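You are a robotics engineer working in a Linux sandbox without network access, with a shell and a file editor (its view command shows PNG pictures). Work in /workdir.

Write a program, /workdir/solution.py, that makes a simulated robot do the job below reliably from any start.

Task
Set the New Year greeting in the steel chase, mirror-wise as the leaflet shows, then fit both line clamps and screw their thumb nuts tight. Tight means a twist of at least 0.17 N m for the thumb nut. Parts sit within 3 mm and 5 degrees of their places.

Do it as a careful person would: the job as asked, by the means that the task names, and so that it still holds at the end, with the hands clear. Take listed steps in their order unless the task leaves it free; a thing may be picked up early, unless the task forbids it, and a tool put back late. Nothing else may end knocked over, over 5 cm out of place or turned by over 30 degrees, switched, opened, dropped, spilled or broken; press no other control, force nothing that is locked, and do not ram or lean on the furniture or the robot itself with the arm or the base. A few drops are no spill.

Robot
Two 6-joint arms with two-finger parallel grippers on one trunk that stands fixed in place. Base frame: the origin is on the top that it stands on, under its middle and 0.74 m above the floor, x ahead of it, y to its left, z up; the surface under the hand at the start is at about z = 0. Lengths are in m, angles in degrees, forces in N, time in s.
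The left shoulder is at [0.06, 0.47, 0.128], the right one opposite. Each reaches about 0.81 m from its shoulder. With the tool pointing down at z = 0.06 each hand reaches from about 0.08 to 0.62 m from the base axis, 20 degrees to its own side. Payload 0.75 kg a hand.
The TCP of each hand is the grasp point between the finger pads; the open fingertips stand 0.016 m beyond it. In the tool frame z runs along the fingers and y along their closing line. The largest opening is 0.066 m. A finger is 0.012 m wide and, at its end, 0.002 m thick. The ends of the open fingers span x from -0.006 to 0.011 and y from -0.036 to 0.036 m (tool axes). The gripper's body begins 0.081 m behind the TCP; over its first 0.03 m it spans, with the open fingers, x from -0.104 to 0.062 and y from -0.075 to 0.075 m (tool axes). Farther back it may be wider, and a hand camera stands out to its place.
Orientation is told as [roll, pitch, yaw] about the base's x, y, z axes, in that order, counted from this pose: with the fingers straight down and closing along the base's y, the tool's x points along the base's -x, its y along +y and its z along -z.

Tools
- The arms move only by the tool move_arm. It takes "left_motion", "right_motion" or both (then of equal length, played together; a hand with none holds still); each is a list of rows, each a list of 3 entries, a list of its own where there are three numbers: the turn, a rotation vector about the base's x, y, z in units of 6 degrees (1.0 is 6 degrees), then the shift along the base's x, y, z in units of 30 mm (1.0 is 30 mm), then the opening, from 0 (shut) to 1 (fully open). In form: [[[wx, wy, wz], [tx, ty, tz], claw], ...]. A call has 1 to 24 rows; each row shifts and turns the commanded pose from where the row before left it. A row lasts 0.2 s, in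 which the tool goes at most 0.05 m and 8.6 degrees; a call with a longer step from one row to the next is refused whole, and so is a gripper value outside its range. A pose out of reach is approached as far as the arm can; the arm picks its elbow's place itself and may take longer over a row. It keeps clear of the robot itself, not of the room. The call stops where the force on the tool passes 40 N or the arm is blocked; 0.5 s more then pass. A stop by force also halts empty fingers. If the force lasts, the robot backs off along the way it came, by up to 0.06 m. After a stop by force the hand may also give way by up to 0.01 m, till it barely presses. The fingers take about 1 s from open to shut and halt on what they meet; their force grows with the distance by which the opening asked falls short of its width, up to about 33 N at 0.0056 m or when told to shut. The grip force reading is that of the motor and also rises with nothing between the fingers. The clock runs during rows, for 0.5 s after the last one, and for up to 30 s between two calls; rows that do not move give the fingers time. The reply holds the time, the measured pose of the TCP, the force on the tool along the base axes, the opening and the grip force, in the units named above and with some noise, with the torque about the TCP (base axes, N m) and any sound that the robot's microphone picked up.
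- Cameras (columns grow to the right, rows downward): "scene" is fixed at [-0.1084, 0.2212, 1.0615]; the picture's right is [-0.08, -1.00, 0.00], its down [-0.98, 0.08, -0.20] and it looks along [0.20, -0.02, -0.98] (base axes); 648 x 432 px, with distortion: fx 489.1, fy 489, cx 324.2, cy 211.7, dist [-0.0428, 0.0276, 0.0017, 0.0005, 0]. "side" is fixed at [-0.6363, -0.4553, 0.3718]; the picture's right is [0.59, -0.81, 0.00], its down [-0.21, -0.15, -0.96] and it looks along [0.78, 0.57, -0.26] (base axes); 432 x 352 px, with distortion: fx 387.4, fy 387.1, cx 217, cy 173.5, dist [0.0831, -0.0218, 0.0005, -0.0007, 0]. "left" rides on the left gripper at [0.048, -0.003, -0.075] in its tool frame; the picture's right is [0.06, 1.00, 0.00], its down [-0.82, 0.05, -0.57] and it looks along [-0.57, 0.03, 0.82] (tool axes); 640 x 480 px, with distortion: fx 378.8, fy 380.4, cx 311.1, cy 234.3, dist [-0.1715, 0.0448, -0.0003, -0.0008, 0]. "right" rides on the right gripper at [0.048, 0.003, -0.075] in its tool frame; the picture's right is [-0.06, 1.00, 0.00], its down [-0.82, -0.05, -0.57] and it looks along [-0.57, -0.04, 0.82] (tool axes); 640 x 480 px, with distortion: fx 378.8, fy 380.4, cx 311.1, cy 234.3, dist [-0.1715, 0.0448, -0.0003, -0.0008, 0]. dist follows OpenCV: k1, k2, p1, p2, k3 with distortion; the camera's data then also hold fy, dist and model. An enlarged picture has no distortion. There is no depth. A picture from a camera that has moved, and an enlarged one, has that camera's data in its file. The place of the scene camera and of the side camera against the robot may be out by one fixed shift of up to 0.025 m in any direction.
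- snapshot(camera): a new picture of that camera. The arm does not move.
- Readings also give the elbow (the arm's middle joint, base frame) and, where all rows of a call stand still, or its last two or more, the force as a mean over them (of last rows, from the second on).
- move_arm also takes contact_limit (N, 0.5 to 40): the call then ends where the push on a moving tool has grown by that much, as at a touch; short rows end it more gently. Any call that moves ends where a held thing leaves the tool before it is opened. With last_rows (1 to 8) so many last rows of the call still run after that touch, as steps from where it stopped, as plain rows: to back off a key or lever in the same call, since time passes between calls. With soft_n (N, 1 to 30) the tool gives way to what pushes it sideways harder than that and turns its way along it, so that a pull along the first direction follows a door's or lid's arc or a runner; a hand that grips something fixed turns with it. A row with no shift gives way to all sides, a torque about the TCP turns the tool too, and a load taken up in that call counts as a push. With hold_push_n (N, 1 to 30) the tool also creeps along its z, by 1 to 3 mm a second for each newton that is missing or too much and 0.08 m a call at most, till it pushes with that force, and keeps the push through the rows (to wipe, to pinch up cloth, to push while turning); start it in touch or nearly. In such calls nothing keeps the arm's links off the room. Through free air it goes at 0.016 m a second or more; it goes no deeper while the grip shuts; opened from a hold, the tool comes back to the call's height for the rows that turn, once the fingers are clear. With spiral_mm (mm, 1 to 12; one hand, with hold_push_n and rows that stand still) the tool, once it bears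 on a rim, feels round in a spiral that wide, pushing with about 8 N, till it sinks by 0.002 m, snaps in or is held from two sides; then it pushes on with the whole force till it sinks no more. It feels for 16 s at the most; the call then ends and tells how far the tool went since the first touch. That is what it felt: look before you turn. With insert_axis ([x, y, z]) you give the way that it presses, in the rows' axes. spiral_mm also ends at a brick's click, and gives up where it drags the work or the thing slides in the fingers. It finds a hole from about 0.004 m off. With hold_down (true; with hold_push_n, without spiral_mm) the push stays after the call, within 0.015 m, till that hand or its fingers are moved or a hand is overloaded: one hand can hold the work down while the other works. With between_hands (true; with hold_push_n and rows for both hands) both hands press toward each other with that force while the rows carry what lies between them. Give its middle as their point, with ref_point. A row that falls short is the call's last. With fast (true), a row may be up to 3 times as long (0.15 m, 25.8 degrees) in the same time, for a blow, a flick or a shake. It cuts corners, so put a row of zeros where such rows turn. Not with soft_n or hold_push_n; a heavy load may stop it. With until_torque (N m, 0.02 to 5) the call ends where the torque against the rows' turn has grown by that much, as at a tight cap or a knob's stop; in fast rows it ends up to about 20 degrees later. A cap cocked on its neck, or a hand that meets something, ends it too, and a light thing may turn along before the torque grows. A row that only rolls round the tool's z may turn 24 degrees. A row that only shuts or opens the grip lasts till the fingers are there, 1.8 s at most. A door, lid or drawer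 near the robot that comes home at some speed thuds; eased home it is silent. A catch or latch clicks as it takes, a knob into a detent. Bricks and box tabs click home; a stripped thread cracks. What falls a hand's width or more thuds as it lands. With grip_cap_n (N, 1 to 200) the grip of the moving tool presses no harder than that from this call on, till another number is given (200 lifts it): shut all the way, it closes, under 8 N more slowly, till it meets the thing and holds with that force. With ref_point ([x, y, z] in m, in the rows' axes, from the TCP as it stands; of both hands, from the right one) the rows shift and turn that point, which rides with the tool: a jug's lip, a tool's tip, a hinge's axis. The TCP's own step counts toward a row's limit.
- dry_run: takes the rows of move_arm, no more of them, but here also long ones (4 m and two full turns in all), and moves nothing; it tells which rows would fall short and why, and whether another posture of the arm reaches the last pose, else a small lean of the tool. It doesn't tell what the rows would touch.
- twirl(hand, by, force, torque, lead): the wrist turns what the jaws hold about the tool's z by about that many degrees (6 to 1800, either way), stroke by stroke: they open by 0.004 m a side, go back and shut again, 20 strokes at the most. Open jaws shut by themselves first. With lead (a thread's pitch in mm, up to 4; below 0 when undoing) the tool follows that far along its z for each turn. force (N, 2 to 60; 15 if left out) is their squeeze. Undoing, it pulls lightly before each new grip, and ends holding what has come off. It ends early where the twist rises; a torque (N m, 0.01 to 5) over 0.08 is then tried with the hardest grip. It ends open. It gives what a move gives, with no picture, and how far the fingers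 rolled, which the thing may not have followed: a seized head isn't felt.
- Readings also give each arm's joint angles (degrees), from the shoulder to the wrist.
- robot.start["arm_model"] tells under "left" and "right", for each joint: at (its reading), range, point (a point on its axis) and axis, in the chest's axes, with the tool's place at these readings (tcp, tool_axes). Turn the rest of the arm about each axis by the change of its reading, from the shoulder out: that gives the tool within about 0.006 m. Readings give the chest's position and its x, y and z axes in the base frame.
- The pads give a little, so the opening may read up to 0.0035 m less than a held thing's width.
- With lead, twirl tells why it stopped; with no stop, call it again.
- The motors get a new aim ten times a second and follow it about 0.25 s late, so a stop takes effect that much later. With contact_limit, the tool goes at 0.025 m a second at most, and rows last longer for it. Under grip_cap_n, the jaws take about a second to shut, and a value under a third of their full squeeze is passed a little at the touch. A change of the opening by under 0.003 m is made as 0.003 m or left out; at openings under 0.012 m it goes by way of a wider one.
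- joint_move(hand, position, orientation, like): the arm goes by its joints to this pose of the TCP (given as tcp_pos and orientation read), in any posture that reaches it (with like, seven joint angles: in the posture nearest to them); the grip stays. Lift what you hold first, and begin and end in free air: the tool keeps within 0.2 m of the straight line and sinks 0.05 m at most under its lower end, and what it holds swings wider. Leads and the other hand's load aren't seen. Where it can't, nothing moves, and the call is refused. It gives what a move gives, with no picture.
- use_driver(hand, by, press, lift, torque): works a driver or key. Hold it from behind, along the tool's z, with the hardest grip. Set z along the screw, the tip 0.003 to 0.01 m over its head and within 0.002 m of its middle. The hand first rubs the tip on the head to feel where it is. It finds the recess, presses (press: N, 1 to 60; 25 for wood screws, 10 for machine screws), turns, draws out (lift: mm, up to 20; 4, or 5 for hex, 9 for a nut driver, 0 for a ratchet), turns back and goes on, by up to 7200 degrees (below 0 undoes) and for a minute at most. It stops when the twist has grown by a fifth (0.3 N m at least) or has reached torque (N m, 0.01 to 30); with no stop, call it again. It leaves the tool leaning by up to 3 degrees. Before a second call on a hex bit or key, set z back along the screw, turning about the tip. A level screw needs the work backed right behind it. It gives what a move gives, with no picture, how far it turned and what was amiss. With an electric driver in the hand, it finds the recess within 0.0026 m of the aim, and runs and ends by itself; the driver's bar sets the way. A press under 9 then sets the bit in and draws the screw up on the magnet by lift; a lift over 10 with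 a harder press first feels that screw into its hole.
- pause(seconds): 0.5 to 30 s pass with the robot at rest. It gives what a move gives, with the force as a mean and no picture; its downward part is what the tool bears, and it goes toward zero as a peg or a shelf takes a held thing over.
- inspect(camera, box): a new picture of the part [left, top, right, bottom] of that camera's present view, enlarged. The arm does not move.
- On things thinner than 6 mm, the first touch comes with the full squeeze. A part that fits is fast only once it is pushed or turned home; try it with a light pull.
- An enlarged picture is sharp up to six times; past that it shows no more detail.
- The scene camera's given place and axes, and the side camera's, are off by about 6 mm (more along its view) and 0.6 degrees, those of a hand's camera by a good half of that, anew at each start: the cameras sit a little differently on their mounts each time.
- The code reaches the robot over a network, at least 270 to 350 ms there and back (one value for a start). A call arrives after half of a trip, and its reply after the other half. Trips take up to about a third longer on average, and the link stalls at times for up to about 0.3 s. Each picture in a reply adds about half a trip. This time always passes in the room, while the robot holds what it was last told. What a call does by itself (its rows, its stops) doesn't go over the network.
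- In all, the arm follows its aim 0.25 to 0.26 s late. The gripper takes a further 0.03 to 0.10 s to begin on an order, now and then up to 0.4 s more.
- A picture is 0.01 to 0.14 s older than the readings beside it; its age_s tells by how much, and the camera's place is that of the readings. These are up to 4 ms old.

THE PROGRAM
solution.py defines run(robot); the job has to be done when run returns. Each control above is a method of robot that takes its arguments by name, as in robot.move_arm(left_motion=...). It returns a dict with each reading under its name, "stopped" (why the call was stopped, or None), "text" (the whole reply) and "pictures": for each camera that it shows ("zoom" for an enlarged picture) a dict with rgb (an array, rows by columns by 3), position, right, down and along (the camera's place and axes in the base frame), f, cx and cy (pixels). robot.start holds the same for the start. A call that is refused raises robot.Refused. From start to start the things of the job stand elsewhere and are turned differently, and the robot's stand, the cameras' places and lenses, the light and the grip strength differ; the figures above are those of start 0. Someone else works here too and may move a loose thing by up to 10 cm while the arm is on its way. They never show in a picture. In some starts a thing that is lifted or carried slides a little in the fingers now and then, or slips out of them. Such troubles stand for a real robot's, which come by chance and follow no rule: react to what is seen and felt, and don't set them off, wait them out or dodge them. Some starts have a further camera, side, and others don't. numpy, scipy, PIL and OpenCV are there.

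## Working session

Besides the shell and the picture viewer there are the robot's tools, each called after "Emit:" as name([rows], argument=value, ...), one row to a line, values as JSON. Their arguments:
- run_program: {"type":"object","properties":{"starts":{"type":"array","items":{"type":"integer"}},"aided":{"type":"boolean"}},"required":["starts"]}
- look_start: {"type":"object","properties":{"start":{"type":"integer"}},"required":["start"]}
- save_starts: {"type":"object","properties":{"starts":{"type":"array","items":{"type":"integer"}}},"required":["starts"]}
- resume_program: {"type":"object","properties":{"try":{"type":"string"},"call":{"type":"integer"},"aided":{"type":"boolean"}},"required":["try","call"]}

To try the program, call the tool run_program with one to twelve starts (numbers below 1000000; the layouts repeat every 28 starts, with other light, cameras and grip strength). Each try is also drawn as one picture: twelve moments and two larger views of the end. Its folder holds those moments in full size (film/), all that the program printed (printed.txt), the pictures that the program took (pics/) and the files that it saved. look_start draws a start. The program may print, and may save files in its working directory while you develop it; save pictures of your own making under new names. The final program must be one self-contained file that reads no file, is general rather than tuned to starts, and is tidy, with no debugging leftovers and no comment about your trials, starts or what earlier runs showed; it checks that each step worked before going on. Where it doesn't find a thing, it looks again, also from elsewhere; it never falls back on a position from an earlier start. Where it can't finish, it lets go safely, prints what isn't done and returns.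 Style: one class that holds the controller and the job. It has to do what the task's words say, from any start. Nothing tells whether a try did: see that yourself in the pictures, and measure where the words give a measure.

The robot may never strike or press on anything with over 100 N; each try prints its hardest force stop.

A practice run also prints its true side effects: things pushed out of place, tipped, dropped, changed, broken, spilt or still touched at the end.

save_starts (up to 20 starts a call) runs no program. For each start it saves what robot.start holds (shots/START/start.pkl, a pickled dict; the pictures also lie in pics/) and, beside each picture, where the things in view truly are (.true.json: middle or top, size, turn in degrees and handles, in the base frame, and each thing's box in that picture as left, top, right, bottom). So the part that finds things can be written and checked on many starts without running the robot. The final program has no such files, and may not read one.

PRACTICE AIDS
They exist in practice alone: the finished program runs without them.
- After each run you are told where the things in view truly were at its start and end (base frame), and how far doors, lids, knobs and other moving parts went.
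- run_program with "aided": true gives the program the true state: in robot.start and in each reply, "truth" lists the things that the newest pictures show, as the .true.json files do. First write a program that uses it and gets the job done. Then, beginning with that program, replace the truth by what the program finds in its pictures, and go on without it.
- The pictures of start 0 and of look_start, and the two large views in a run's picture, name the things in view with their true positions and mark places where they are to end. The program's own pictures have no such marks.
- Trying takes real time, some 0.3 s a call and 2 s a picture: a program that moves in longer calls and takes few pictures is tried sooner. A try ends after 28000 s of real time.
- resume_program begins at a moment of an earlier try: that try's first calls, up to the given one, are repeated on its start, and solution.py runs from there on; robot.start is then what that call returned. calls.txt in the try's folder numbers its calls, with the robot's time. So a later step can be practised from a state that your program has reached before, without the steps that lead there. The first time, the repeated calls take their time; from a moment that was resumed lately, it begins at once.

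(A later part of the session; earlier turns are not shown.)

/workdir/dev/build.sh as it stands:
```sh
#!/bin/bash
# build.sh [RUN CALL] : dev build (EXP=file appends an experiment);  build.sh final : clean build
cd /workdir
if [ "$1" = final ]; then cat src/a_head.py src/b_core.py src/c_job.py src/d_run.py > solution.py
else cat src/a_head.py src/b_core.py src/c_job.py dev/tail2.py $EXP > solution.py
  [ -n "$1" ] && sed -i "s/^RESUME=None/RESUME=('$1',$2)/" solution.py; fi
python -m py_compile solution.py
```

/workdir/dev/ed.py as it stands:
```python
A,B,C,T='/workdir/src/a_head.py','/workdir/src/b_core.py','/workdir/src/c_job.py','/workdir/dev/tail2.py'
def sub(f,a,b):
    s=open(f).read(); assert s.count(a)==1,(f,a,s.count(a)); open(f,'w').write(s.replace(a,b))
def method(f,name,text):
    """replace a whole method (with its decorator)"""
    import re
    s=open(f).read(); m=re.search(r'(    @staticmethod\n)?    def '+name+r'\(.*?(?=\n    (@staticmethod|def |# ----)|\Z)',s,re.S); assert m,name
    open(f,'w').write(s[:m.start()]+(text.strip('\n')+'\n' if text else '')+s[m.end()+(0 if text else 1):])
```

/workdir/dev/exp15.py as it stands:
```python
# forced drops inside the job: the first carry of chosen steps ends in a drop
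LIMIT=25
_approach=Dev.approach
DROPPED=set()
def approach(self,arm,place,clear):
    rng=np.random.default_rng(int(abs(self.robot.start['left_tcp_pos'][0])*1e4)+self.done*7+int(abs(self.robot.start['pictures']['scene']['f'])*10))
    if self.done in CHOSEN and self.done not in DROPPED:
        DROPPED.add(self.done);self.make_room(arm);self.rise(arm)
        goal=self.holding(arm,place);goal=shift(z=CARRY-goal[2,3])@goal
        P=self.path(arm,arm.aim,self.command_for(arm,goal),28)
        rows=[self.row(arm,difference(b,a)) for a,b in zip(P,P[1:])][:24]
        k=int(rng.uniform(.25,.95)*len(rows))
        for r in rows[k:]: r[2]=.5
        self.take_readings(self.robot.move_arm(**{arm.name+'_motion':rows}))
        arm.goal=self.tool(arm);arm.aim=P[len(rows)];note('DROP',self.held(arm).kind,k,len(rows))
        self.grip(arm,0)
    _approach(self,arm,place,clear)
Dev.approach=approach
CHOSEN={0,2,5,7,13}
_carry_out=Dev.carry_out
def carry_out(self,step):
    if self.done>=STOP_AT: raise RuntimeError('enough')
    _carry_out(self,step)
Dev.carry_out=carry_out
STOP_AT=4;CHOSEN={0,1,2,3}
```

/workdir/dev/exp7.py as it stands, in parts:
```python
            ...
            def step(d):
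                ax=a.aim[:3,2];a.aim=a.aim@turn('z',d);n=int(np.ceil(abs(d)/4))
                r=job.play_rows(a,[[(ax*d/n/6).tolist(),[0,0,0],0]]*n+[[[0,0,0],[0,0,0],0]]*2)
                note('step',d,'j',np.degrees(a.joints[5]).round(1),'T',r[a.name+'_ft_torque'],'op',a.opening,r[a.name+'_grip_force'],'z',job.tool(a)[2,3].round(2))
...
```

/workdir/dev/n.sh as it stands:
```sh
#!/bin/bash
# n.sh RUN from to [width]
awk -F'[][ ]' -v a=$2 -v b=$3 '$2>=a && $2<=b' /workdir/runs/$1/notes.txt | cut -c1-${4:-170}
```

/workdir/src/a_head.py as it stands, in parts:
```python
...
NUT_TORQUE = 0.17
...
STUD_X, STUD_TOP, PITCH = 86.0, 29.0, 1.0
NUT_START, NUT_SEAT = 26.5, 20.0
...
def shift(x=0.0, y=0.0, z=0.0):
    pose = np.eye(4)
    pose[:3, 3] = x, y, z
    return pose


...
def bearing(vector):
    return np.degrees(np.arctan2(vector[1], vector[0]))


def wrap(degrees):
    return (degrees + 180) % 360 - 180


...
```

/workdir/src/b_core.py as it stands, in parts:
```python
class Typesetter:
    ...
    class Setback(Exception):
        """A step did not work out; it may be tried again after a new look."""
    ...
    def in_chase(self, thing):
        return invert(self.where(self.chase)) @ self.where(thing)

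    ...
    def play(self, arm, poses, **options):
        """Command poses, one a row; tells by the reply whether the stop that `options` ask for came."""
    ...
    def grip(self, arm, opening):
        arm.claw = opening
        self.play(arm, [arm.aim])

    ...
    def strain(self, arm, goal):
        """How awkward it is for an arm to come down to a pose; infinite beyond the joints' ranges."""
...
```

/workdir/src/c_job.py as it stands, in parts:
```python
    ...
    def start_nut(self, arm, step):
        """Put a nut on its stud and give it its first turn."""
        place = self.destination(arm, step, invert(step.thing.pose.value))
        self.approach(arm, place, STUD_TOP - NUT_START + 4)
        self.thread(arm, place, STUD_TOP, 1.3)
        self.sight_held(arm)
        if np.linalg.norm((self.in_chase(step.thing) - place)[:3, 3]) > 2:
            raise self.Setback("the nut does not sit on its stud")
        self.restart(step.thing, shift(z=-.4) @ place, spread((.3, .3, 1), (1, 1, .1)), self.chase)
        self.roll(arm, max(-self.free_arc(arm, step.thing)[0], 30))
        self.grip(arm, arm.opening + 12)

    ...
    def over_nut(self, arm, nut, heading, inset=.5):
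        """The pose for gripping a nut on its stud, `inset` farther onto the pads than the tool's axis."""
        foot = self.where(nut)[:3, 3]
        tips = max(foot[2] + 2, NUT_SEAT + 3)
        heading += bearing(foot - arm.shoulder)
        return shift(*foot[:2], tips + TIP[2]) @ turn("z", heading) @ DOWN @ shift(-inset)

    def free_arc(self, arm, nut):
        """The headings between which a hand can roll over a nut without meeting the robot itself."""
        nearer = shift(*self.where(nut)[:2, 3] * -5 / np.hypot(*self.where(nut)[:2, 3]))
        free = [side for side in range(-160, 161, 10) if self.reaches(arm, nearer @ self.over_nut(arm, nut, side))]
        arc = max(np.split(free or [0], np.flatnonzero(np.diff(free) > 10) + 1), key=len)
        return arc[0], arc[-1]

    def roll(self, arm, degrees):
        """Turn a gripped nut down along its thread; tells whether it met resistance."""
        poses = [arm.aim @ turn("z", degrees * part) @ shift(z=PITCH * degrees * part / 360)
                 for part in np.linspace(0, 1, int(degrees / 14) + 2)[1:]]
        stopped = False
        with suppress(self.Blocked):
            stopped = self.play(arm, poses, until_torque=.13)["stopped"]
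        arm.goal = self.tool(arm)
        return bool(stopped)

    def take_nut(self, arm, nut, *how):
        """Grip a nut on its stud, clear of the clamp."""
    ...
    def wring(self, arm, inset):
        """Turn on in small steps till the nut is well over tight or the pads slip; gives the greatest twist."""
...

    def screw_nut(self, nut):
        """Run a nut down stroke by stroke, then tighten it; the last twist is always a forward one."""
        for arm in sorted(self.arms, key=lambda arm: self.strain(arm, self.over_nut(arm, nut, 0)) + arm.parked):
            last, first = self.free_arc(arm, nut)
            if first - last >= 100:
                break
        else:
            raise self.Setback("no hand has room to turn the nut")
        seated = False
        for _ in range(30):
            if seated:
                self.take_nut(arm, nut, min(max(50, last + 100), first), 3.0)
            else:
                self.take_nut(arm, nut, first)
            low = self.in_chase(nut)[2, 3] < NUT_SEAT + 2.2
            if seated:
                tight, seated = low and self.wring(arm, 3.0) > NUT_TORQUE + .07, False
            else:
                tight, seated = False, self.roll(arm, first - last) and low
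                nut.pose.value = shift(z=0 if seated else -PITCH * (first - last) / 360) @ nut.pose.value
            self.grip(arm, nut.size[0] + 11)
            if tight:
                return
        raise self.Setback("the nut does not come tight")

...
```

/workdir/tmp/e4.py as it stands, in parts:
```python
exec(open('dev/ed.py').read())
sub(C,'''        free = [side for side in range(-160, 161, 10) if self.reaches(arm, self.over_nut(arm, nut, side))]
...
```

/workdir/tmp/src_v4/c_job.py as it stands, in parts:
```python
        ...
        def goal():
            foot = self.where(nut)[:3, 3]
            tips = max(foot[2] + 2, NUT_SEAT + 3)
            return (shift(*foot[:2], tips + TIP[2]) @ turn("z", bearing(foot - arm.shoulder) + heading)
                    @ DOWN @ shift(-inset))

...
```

```bash
cd /workdir; dev/n.sh 031_start9 542 1000 200 | grep -vE "track|would fall|arrive|NUT" | head -40
```

```text
[542 0s] STEP 16 nut
[546 802s]  plan right nut cost 0.2 head -0 tilt 0 [ 290.9 -259.3]
[549 806s]    spot [ 290.9 -259.3] 16 nut:0.89@291,-261,7/-1
[554 812s]   picked [-0.5  0.  -0.7] op 23.9 N 33.0
[561 822s]   above [  87.1  -20.    32.2    0.6    0.  -150.9] err [ 1.   1.  -0.8] F [10.3  5.7  0.2] op 23.9
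[562 824s]   sunk/1 [  85.3  -21.5   25.9   -0.2   -0.3 -151. ] err [-0.7 -0.5  2.4] F [-2.9 -2.1 11.9] op 23.9
[596 824s]   ARC right (np.int64(-160), np.int64(70))
[597 840s]   roll False j 160.0 T 0.03 op 23.9
[631 841s]   ARC right (np.int64(-160), np.int64(70))
[638 867s]   roll False j 161.0 T 0.0 op 23.6
[646 882s]   roll False j 160.0 T 0.04 op 23.2
[654 897s]   roll False j 160.0 T 0.02 op 23.9
[662 912s]   roll False j 161.0 T 0.05 op 23.6
[670 927s]   roll False j 161.0 T 0.06 op 23.2
[678 940s] TEXT ["right hand out of reach, approached as far as the arm can: row 5 (row 5: the arm would meet the robot's body; "]
[678 940s] SETBACK the right arm does not get there
[678 940s]   roll False j -16.0 T -0.02 op 23.6
[686 950s] TEXT ["right hand out of reach, approached as far as the arm can: row 5 (row 5: the arm would meet the robot's body; "]
[686 950s] SETBACK the right arm does not get there
[686 950s]   roll False j -16.0 T 0.05 op 23.9
[695 966s]   roll False j 161.0 T 0.03 op 23.2
[703 981s]   roll False j 160.0 T 0.08 op 23.6
[711 994s] TEXT ["right hand out of reach, approached as far as the arm can: row 4 (row 4: the arm would meet the robot's body; "]
[711 994s] SETBACK the right arm does not get there
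[711 994s]   roll False j -30.0 T 0.04 op 23.9
[719 1004s] TEXT ["right hand out of reach, approached as far as the arm can: row 3 (row 3: the arm would meet the robot's body; "]
[719 1004s] SETBACK the right arm does not get there
[719 1004s]   roll False j -32.0 T 0.09 op 23.6
[727 1014s] TEXT ["right hand out of reach, approached as far as the arm can: row 3 (row 3: the arm would meet the robot's body; "]
[727 1014s] SETBACK the right arm does not get there
[727 1014s]   roll False j -34.0 T 0.07 op 23.2
[737 1030s] STOP stopped in row 15 (right hand): the torque grew by the amount asked; the commanded pose is
[737 1030s]   roll True j 114.0 T -0.28 op 23.2
[749 1048s]   WRING 0.35 0.20/23.9 0.15/23.6 0.09/23.2 0.25/23.2 0.35/23.2
[754 1057s] TRUTH space:0.6/0/0 H:1.0/0/0 A:1.1/0/0 P:0.6/0/0 P:0.6/0/0 Y:0.5/0/0 space:0.6/0/0 star:0.7/0/0 7:0.9/1/0 2:0.6/0/0 0:0.9/0/0 2:0.7/0/0 star:0.5/0/0 clamp:0.7/0/0 clamp:0.7/0/0
```

```bash
cd /workdir; cat > tmp/e5.py <<'E'
exec(open('dev/ed.py').read())
sub(C,'''        stopped = False
        with suppress(self.Blocked):
            stopped = self.play(arm, poses, until_torque=.13)["stopped"]
''','''        stopped = self.play(arm, poses, until_torque=.13)["stopped"]
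''')
sub(C,'''        self.roll(arm, max(-self.free_arc(arm, step.thing)[0], 30))
''','''        with suppress(self.Blocked):
            self.roll(arm, max(-self.free_arc(arm, step.thing)[0], 30))
''')
method(C,'screw_nut','''    def room_to_screw(self, nut):
        """The arm that is to screw a nut down, and the headings at which its strokes end and begin."""
        for arm in sorted(self.arms, key=lambda arm: self.strain(arm, self.over_nut(arm, nut, 0)) + arm.parked):
            last, first = self.free_arc(arm, nut)
            if first - last >= 100:
                return arm, last, first
        raise self.Setback("no hand has room to turn the nut")

    def screw_nut(self, nut):
        """Run a nut down stroke by stroke, then tighten it; the last twist is always a forward one."""
        arm, last, first = self.room_to_screw(nut)
        seated = tight = False
        for _ in range(30):
            self.take_nut(arm, nut, *(((first + last) / 2 + 45, 3.0) if seated else (first,)))
            low = self.in_chase(nut)[2, 3] < NUT_SEAT + 2.2
            try:
                if seated:
                    tight, seated = low and self.wring(arm, 3.0) > NUT_TORQUE + .07, False
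                else:
                    seated = self.roll(arm, first - last) and low
                    nut.pose.value = shift(z=0 if seated else PITCH * (last - first) / 360) @ nut.pose.value
            except self.Blocked:
                here = wrap(bearing(-arm.goal[:3, 0]) - bearing(arm.goal[:3, 3] - arm.shoulder))
                last, first = max((last, here - 30), (here + 10, first), key=lambda arc: arc[1] - arc[0])
            self.grip(arm, nut.size[0] + 11)
            if tight:
                return
            if first - last < 70:
                break
        raise self.Setback("the nut does not come tight")
''')
E
python tmp/e5.py; python - <<'E'
s=open('/workdir/dev/exp15.py').read().replace("STOP_AT=4;CHOSEN={0,1,2,3}","STOP_AT=99;CHOSEN={0,6,7,13,15}")
s=s.replace("k=int(rng.uniform(.25,.95)*len(rows))","k=int(rng.uniform(.75 if self.done==6 else .1,.99)*len(rows))")
open('/workdir/dev/exp15.py','w').write(s)
E
EXP=dev/exp15.py dev/build.sh
```

```text
(no output)
```

Emit:
run_program(starts=[2,5,7,8,12,13,14,15], aided=true)

```text
start 2: the program ran to its end; ended at 2445 s after 1646 calls; force stops 0; side effects: none; picture: runs/032_start2/film.png
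truly, at the start (base frame, m): steel type chase middle [0.212, -0.006, 0.015], turned -107.0 degrees; blank spacer middle [0.217, -0.206, 0.017], turned -97.0 degrees; letter h type middle [0.165, 0.337, 0.019], turned -60.0 degrees; letter a type middle [0.104, 0.242, 0.019], turned -60.0 degrees; letter p type middle [0.167, -0.2, 0.019], turned -97.0 degrees; letter p type middle [0.035, 0.262, 0.019], turned -60.0 degrees; letter y type middle [0.174, 0.222, 0.019], turned -60.0 degrees; blank spacer middle [0.087, 0.172, 0.017], turned -60.0 degrees; line clamp middle [0.202, 0.273, 0.013], turned -60.0 degrees; star type middle [0.161, -0.251, 0.019], turned -97.0 degrees; figure two type middle [0.21, -0.258, 0.019], turned -97.0 degrees; figure nought type middle [0.104, -0.296, 0.019], turned -97.0 degrees; figure two type middle [0.061, 0.217, 0.019], turned -60.0 degrees; figure seven type middle [0.118, -0.193, 0.019], turned -97.0 degrees; star type middle [0.078, 0.287, 0.019], turned -60.0 degrees; line clamp middle [0.263, -0.24, 0.013], turned -97.0 degrees
truly, at the end (base frame, m): steel type chase middle [0.211, -0.005, 0.015], turned -107.0 degrees; blank spacer middle [0.218, -0.056, 0.018], turned -107.0 degrees; letter h type middle [0.222, -0.043, 0.02], turned -107.0 degrees; letter a type middle [0.227, -0.026, 0.02], turned -107.0 degrees; letter p type middle [0.235, 0.003, 0.02], turned -107.0 degrees; letter p type middle [0.232, -0.011, 0.02], turned -107.0 degrees; letter y type middle [0.24, 0.019, 0.02], turned -107.0 degrees; blank spacer middle [0.244, 0.031, 0.018], turned 73.0 degrees; line clamp middle [0.252, 0.059, 0.014], turned 74.0 degrees; star type middle [0.18, -0.035, 0.02], turned -106.0 degrees; figure two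 type middle [0.193, 0.009, 0.02], turned -107.0 degrees; figure nought type middle [0.19, -0.004, 0.02], turned -107.0 degrees; figure two type middle [0.185, -0.018, 0.02], turned -107.0 degrees; figure seven type middle [0.197, 0.021, 0.02], turned -107.0 degrees; star type middle [0.202, 0.039, 0.02], turned -107.0 degrees; line clamp middle [0.17, -0.07, 0.014], turned -107.0 degrees
The greeting is set, both clamps are fitted and both nuts are tight.
worst [  1.3 180.  180. ]
cpu 408 setbacks ['80:the space slipped out', '237:the space slipped out', '679:the left arm does not get there', '833:not to be found: space', '898:the star slipped out', '1085:the 2 is not where it was', '1148:the clamp slipped out', '1211:the clamp slipped out', '1277:the nut slipped out', '1299:the nut does not sit on its stud', '1308:the nut does not sit on its stud', '1317:the nut does not sit on its stud']

start 5: the program ran to its end; ended at 2526 s after 1517 calls; force stops 0; side effects: none; picture: runs/032_start5/film.png
truly, at the start (base frame, m): steel type chase middle [0.283, 0.031, 0.015], turned -95.0 degrees; blank spacer middle [0.197, -0.192, 0.017], turned -104.0 degrees; letter h type middle [0.309, 0.386, 0.019], turned -59.0 degrees; letter a type middle [0.25, 0.29, 0.019], turned -59.0 degrees; letter p type middle [0.149, -0.18, 0.019], turned -104.0 degrees; letter p type middle [0.181, 0.309, 0.019], turned -59.0 degrees; letter y type middle [0.32, 0.271, 0.019], turned -59.0 degrees; blank spacer middle [0.234, 0.22, 0.017], turned -59.0 degrees; line clamp middle [0.348, 0.322, 0.013], turned -59.0 degrees; star type middle [0.136, -0.23, 0.019], turned -104.0 degrees; figure two type middle [0.184, -0.243, 0.019], turned -104.0 degrees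; figure nought type middle [0.074, -0.268, 0.019], turned -104.0 degrees; figure two type middle [0.207, 0.264, 0.019], turned -59.0 degrees; figure seven type middle [0.1, -0.167, 0.019], turned -104.0 degrees; star type middle [0.223, 0.334, 0.019], turned -59.0 degrees; line clamp middle [0.239, -0.232, 0.013], turned -104.0 degrees
truly, at the end (base frame, m): steel type chase middle [0.283, 0.031, 0.015], turned -95.0 degrees; blank spacer middle [0.299, -0.017, 0.018], turned -95.0 degrees; letter h type middle [0.301, -0.003, 0.02], turned -95.0 degrees; letter a type middle [0.302, 0.014, 0.02], turned -95.0 degrees; letter p type middle [0.305, 0.044, 0.02], turned -95.0 degrees; letter p type middle [0.303, 0.03, 0.02], turned -95.0 degrees; letter y type middle [0.307, 0.061, 0.02], turned -95.0 degrees; blank spacer middle [0.259, 0.129, 0.021], turned -127.0 degrees; line clamp middle [0.348, 0.322, 0.013], turned -59.0 degrees; star type middle [0.133, -0.238, 0.019], turned -122.0 degrees; figure two type middle [0.184, -0.243, 0.019], turned -104.0 degrees; figure nought type middle [0.074, -0.268, 0.019], turned -104.0 degrees; figure two type middle [0.207, 0.264, 0.019], turned -59.0 degrees; figure seven type middle [0.1, -0.167, 0.019], turned -104.0 degrees; star type middle [0.223, 0.334, 0.019], turned -59.0 degrees; line clamp middle [0.239, -0.232, 0.013], turned -104.0 degrees
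Stopped, because not to be found: space. Not done: space of line 1, star of line 2, 7 of line 2, 2 of line 2, 0 of line 2, 2 of line 2, star of line 2, clamp of line 1, clamp of line 2, nut of line 1, nut of line 2
worst [349.4 144.   90. ]
cpu 699 setbacks ['79:the space slipped out', '157:the fingers do not get into place', '304:the P is not where it was', '421:the space slipped out', '950:not to be found: space', '1513:not to be found: space', '1513:not to be found: space']

start 7: the program ran to its end; ended at 1585 s after 1125 calls; force stops 0; side effects: none; picture: runs/032_start7/film.png
truly, at the start (base frame, m): steel type chase middle [0.185, 0.007, 0.015], turned -86.0 degrees; blank spacer middle [0.092, -0.155, 0.017], turned -88.0 degrees; letter h type middle [0.235, 0.335, 0.019], turned -73.0 degrees; letter a type middle [0.154, 0.256, 0.019], turned -73.0 degrees; letter p type middle [0.042, -0.156, 0.019], turned -88.0 degrees; letter p type middle [0.091, 0.292, 0.019], turned -73.0 degrees; letter y type middle [0.217, 0.221, 0.019], turned -73.0 degrees; blank spacer middle [0.121, 0.192, 0.017], turned -73.0 degrees; line clamp middle [0.256, 0.263, 0.013], turned -73.0 degrees; star type middle [0.043, -0.208, 0.019], turned -88.0 degrees; figure two type middle [0.093, -0.207, 0.019], turned -88.0 degrees; figure nought type middle [-0.005, -0.261, 0.019], turned -88.0 degrees; figure two type middle [0.106, 0.242, 0.019], turned -73.0 degrees; figure seven type middle [-0.008, -0.158, 0.019], turned -88.0 degrees; star type middle [0.139, 0.306, 0.019], turned -73.0 degrees; line clamp middle [0.142, -0.181, 0.013], turned -88.0 degrees
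truly, at the end (base frame, m): steel type chase middle [0.185, 0.007, 0.015], turned -86.0 degrees; blank spacer middle [0.209, -0.037, 0.018], turned -86.0 degrees; letter h type middle [0.209, -0.024, 0.02], turned -86.0 degrees; letter a type middle [0.207, -0.006, 0.02], turned -86.0 degrees; letter p type middle [0.206, 0.01, 0.02], turned -87.0 degrees; letter p type middle [0.205, 0.024, 0.02], turned -86.0 degrees; letter y type middle [0.204, 0.039, 0.02], turned -86.0 degrees; blank spacer middle [0.203, 0.053, 0.018], turned -85.0 degrees; line clamp middle [0.2, 0.082, 0.014], turned 94.0 degrees; star type middle [0.167, -0.032, 0.02], turned -86.0 degrees; figure two type middle [0.164, 0.014, 0.02], turned -86.0 degrees; figure nought type middle [0.165, 0.0, 0.02], turned -86.0 degrees; figure two type middle [0.165, -0.014, 0.02], turned -86.0 degrees; figure seven type middle [0.163, 0.027, 0.02], turned -86.0 degrees; star type middle [0.161, 0.045, 0.02], turned -86.0 degrees; line clamp middle [0.17, -0.068, 0.014], turned -86.0 degrees
The greeting is set, both clamps are fitted and both nuts are tight.
worst [1. 1. 0.]
cpu 156 setbacks ['83:the space slipped out', '290:the space slipped out', '343:the fingers did not take the lump squarely', '430:the star slipped out', '434:the star is not where it was', '701:the clamp slipped out', '809:the nut slipped out']

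start 8: the program ran to its end; ended at 2307 s after 1355 calls; force stops 0; side effects: none; picture: runs/032_start8/film.png
truly, at the start (base frame, m): steel type chase middle [0.243, 0.047, 0.015], turned -106.0 degrees; blank spacer middle [0.308, -0.145, 0.017], turned -83.0 degrees; letter h type middle [0.35, 0.375, 0.019], turned -81.0 degrees; letter a type middle [0.26, 0.307, 0.019], turned -81.0 degrees; letter p type middle [0.258, -0.151, 0.019], turned -83.0 degrees; letter p type middle [0.202, 0.351, 0.019], turned -81.0 degrees; letter y type middle [0.317, 0.264, 0.019], turned -81.0 degrees; blank spacer middle [0.219, 0.248, 0.017], turned -81.0 degrees; line clamp middle [0.362, 0.301, 0.013], turned -81.0 degrees; star type middle [0.265, -0.203, 0.019], turned -83.0 degrees; figure two type middle [0.314, -0.197, 0.019], turned -83.0 degrees; figure nought type middle [0.222, -0.261, 0.019], turned -83.0 degrees; figure two type middle [0.21, 0.299, 0.019], turned -81.0 degrees; figure seven type middle [0.209, -0.158, 0.019], turned -83.0 degrees; star type middle [0.251, 0.359, 0.019], turned -81.0 degrees; line clamp middle [0.361, -0.166, 0.013], turned -83.0 degrees
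truly, at the end (base frame, m): steel type chase middle [0.243, 0.047, 0.015], turned -106.0 degrees; blank spacer middle [0.308, 0.054, 0.005], turned 139.0 degrees; letter h type middle [0.254, 0.01, 0.02], turned -106.0 degrees; letter a type middle [0.259, 0.026, 0.02], turned -106.0 degrees; letter p type middle [0.268, 0.056, 0.02], turned -107.0 degrees; letter p type middle [0.263, 0.042, 0.02], turned -106.0 degrees; letter y type middle [0.272, 0.072, 0.02], turned -106.0 degrees; blank spacer middle [0.251, -0.003, 0.018], turned -106.0 degrees; line clamp middle [0.362, 0.301, 0.013], turned -81.0 degrees; star type middle [0.265, -0.203, 0.019], turned -83.0 degrees; figure two type middle [0.314, -0.197, 0.019], turned -83.0 degrees; figure nought type middle [0.222, -0.261, 0.019], turned -83.0 degrees; figure two type middle [0.21, 0.299, 0.019], turned -81.0 degrees; figure seven type middle [0.209, -0.158, 0.019], turned -83.0 degrees; star type middle [0.251, 0.359, 0.019], turned -81.0 degrees; line clamp middle [0.361, -0.166, 0.013], turned -83.0 degrees
Stopped, because not to be found: space. Not done: space of line 1, star of line 2, 7 of line 2, 2 of line 2, 0 of line 2, 2 of line 2, star of line 2, clamp of line 1, clamp of line 2, nut of line 1, nut of line 2
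worst [308. 155.  90.]
cpu 630 setbacks ['86:the space slipped out', '273:the space slipped out', '773:not to be found: space', '1281:the left arm does not get there', '1282:the left arm does not get there', '1351:not to be found: space', '1351:not to be found: space']

start 12: the program ran to its end; ended at 711 s after 444 calls; force stops 0; side effects: none; picture: runs/032_start12/film.png
truly, at the start (base frame, m): steel type chase middle [0.179, 0.03, 0.015], turned -70.0 degrees; blank spacer middle [0.161, -0.166, 0.017], turned -63.0 degrees; letter h type middle [0.192, 0.346, 0.019], turned -75.0 degrees; letter a type middle [0.11, 0.269, 0.019], turned -75.0 degrees; letter p type middle [0.116, -0.188, 0.019], turned -63.0 degrees; letter p type middle [0.048, 0.306, 0.019], turned -75.0 degrees; letter y type middle [0.172, 0.232, 0.019], turned -75.0 degrees; blank spacer middle [0.075, 0.206, 0.017], turned -75.0 degrees; line clamp middle [0.212, 0.274, 0.013], turned -75.0 degrees; star type middle [0.139, -0.235, 0.019], turned -63.0 degrees; figure two type middle [0.184, -0.212, 0.019], turned -63.0 degrees; figure nought type middle [0.118, -0.304, 0.019], turned -63.0 degrees; figure two type middle [0.062, 0.256, 0.019], turned -75.0 degrees; figure seven type middle [0.071, -0.211, 0.019], turned -63.0 degrees; star type middle [0.096, 0.319, 0.019], turned -75.0 degrees; line clamp middle [0.218, -0.168, 0.013], turned -63.0 degrees
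truly, at the end (base frame, m): steel type chase middle [0.179, 0.029, 0.015], turned -70.0 degrees; blank spacer middle [0.176, -0.178, 0.017], turned -54.0 degrees; letter h type middle [0.209, 0.005, 0.02], turned -70.0 degrees; letter a type middle [0.204, 0.022, 0.02], turned -70.0 degrees; letter p type middle [0.193, 0.05, 0.02], turned -70.0 degrees; letter p type middle [0.198, 0.037, 0.02], turned -70.0 degrees; letter y type middle [0.182, 0.082, 0.016], turned -63.0 degrees; blank spacer middle [0.214, -0.007, 0.018], turned -70.0 degrees; line clamp middle [0.212, 0.274, 0.013], turned -75.0 degrees; star type middle [0.139, -0.234, 0.019], turned -63.0 degrees; figure two type middle [0.184, -0.212, 0.019], turned -63.0 degrees; figure nought type middle [0.118, -0.303, 0.019], turned -63.0 degrees; figure two type middle [0.062, 0.256, 0.019], turned -75.0 degrees; figure seven type middle [0.071, -0.21, 0.019], turned -63.0 degrees; star type middle [0.096, 0.319, 0.019], turned -75.0 degrees; line clamp middle [0.218, -0.168, 0.013], turned -63.0 degrees
Stopped, because the space does not go in. Not done: space of line 1, star of line 2, 7 of line 2, 2 of line 2, 0 of line 2, 2 of line 2, star of line 2, clamp of line 1, clamp of line 2, nut of line 1, nut of line 2
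worst [322.1 175.   90. ]
cpu 70 setbacks ['84:the space slipped out', '178:the P slipped out', '269:the space slipped out', '281:the right arm does not get there', '340:the space does not go in', '348:the space does not go in', '359:the space does not go in', '366:the space needs a new grip', '386:the space does not go in', '396:the space does not go in', '406:the space does not go in', '413:the space needs a new grip']

start 13: the program ran to its end; ended at 2120 s after 1151 calls; force stops 0; side effects: none; picture: runs/032_start13/film.png
truly, at the start (base frame, m): steel type chase middle [0.284, 0.039, 0.015], turned -112.0 degrees; blank spacer middle [0.288, -0.195, 0.017], turned -92.0 degrees; letter h type middle [0.337, 0.323, 0.019], turned -98.0 degrees; letter a type middle [0.231, 0.286, 0.019], turned -98.0 degrees; letter p type middle [0.238, -0.193, 0.019], turned -92.0 degrees; letter p type middle [0.189, 0.345, 0.019], turned -98.0 degrees; letter y type middle [0.273, 0.227, 0.019], turned -98.0 degrees; blank spacer middle [0.174, 0.242, 0.017], turned -98.0 degrees; line clamp middle [0.327, 0.249, 0.013], turned -98.0 degrees; star type middle [0.236, -0.245, 0.019], turned -92.0 degrees; figure two type middle [0.286, -0.247, 0.019], turned -92.0 degrees; figure nought type middle [0.184, -0.296, 0.019], turned -92.0 degrees; figure two type middle [0.181, 0.293, 0.019], turned -98.0 degrees; figure seven type middle [0.188, -0.192, 0.019], turned -92.0 degrees; star type middle [0.238, 0.338, 0.019], turned -98.0 degrees; line clamp middle [0.337, -0.224, 0.013], turned -92.0 degrees
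truly, at the end (base frame, m): steel type chase middle [0.284, 0.039, 0.015], turned -112.0 degrees; blank spacer middle [0.286, -0.011, 0.021], turned 68.0 degrees; letter h type middle [0.337, 0.323, 0.019], turned -98.0 degrees; letter a type middle [0.231, 0.286, 0.019], turned -98.0 degrees; letter p type middle [0.238, -0.193, 0.019], turned -92.0 degrees; letter p type middle [0.189, 0.345, 0.019], turned -98.0 degrees; letter y type middle [0.273, 0.227, 0.019], turned -98.0 degrees; blank spacer middle [0.174, 0.242, 0.017], turned -98.0 degrees; line clamp middle [0.327, 0.249, 0.013], turned -98.0 degrees; star type middle [0.236, -0.245, 0.019], turned -92.0 degrees; figure two type middle [0.286, -0.247, 0.019], turned -92.0 degrees; figure nought type middle [0.184, -0.296, 0.019], turned -92.0 degrees; figure two type middle [0.181, 0.293, 0.019], turned -98.0 degrees; figure seven type middle [0.188, -0.192, 0.019], turned -92.0 degrees; star type middle [0.238, 0.338, 0.019], turned -98.0 degrees; line clamp middle [0.337, -0.224, 0.013], turned -92.0 degrees
Stopped, because not to be found: space. Not done: space of line 1, H of line 1, A of line 1, P of line 1, P of line 1, Y of line 1, space of line 1, star of line 2, 7 of line 2, 2 of line 2, 0 of line 2, 2 of line 2, star of line 2, clamp of line 1, clamp of line 2, nut of line 1, nut of line 2
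worst [346.2 180.  147. ]
cpu 582 setbacks ['99:the space slipped out', '171:the space is not where it was', '639:not to be found: space', '1147:not to be found: space', '1147:not to be found: space']

start 14: the program ran to its end; ended at 1699 s after 1113 calls; force stops 0; side effects: none; picture: runs/032_start14/film.png
truly, at the start (base frame, m): steel type chase middle [0.17, 0.002, 0.015], turned -97.0 degrees; blank spacer middle [0.15, -0.191, 0.017], turned -79.0 degrees; letter h type middle [0.311, 0.296, 0.019], turned -98.0 degrees; letter a type middle [0.204, 0.259, 0.019], turned -98.0 degrees; letter p type middle [0.101, -0.2, 0.019], turned -79.0 degrees; letter p type middle [0.162, 0.318, 0.019], turned -98.0 degrees; letter y type middle [0.246, 0.201, 0.019], turned -98.0 degrees; blank spacer middle [0.147, 0.215, 0.017], turned -98.0 degrees; line clamp middle [0.3, 0.222, 0.013], turned -98.0 degrees; star type middle [0.111, -0.251, 0.019], turned -79.0 degrees; figure two type middle [0.16, -0.242, 0.019], turned -79.0 degrees; figure nought type middle [0.071, -0.312, 0.019], turned -79.0 degrees; figure two type middle [0.155, 0.267, 0.019], turned -98.0 degrees; figure seven type middle [0.052, -0.21, 0.019], turned -79.0 degrees; star type middle [0.212, 0.311, 0.019], turned -98.0 degrees; line clamp middle [0.204, -0.209, 0.013], turned -79.0 degrees
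truly, at the end (base frame, m): steel type chase middle [0.17, 0.002, 0.015], turned -97.0 degrees; blank spacer middle [0.186, -0.047, 0.018], turned 83.0 degrees; letter h type middle [0.187, -0.033, 0.02], turned -97.0 degrees; letter a type middle [0.189, -0.016, 0.02], turned -97.0 degrees; letter p type middle [0.191, 0.0, 0.02], turned -97.0 degrees; letter p type middle [0.193, 0.014, 0.02], turned -97.0 degrees; letter y type middle [0.195, 0.029, 0.02], turned -97.0 degrees; blank spacer middle [0.197, 0.043, 0.018], turned -96.0 degrees; line clamp middle [0.2, 0.072, 0.014], turned 83.0 degrees; star type middle [0.145, -0.033, 0.02], turned -97.0 degrees; figure two type middle [0.147, -0.015, 0.02], turned -97.0 degrees; figure nought type middle [0.149, -0.001, 0.02], turned -97.0 degrees; figure two type middle [0.15, 0.013, 0.02], turned -97.0 degrees; figure seven type middle [0.152, 0.026, 0.02], turned -97.0 degrees; star type middle [0.154, 0.044, 0.02], turned -97.0 degrees; line clamp middle [0.141, -0.069, 0.014], turned -97.0 degrees
The greeting is set, both clamps are fitted and both nuts are tight.
worst [  1.5 180.  180. ]
cpu 122 setbacks ['85:the space slipped out', '160:the H is not where it was', '290:the space slipped out', '396:the star slipped out', '497:the 2 is not where it was', '653:the clamp has been moved', '666:the clamp slipped out', '670:the clamp is not where it was', '770:the nut slipped out']

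start 15: the program ran to its end; ended at 2622 s after 1703 calls; force stops 0; side effects: none; picture: runs/032_start15/film.png
truly, at the start (base frame, m): steel type chase middle [0.251, 0.031, 0.015], turned -81.0 degrees; blank spacer middle [0.25, -0.159, 0.017], turned -65.0 degrees; letter h type middle [0.295, 0.384, 0.019], turned -73.0 degrees; letter a type middle [0.214, 0.305, 0.019], turned -73.0 degrees; letter p type middle [0.205, -0.18, 0.019], turned -65.0 degrees; letter p type middle [0.151, 0.34, 0.019], turned -73.0 degrees; letter y type middle [0.278, 0.27, 0.019], turned -73.0 degrees; blank spacer middle [0.182, 0.24, 0.017], turned -73.0 degrees; line clamp middle [0.317, 0.313, 0.013], turned -73.0 degrees; star type middle [0.226, -0.227, 0.019], turned -65.0 degrees; figure two type middle [0.272, -0.206, 0.019], turned -65.0 degrees; figure nought type middle [0.203, -0.295, 0.019], turned -65.0 degrees; figure two type middle [0.167, 0.29, 0.019], turned -73.0 degrees; figure seven type middle [0.159, -0.201, 0.019], turned -65.0 degrees; star type middle [0.199, 0.355, 0.019], turned -73.0 degrees; line clamp middle [0.307, -0.163, 0.013], turned -65.0 degrees
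truly, at the end (base frame, m): steel type chase middle [0.251, 0.031, 0.015], turned -81.0 degrees; blank spacer middle [0.278, -0.012, 0.018], turned 98.0 degrees; letter h type middle [0.276, 0.002, 0.02], turned -82.0 degrees; letter a type middle [0.274, 0.019, 0.02], turned -82.0 degrees; letter p type middle [0.269, 0.049, 0.02], turned -82.0 degrees; letter p type middle [0.271, 0.035, 0.02], turned -82.0 degrees; letter y type middle [0.267, 0.064, 0.02], turned -81.0 degrees; blank spacer middle [0.265, 0.078, 0.018], turned -81.0 degrees; line clamp middle [0.26, 0.107, 0.014], turned 98.0 degrees; star type middle [0.235, -0.011, 0.02], turned -81.0 degrees; figure two type middle [0.233, 0.008, 0.02], turned -82.0 degrees; figure nought type middle [0.231, 0.022, 0.02], turned -81.0 degrees; figure two type middle [0.229, 0.036, 0.02], turned -81.0 degrees; figure seven type middle [0.227, 0.049, 0.02], turned -81.0 degrees; star type middle [0.224, 0.067, 0.02], turned -81.0 degrees; line clamp middle [0.241, -0.045, 0.014], turned -82.0 degrees
The greeting is set, both clamps are fitted and both nuts are tight.
worst [  1.6 179.    0. ]
cpu 538 setbacks ['91:the space slipped out', '270:the space slipped out', '777:not to be found: space', '1129:the star slipped out', '1315:the clamp slipped out', '1383:the nut slipped out']
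```

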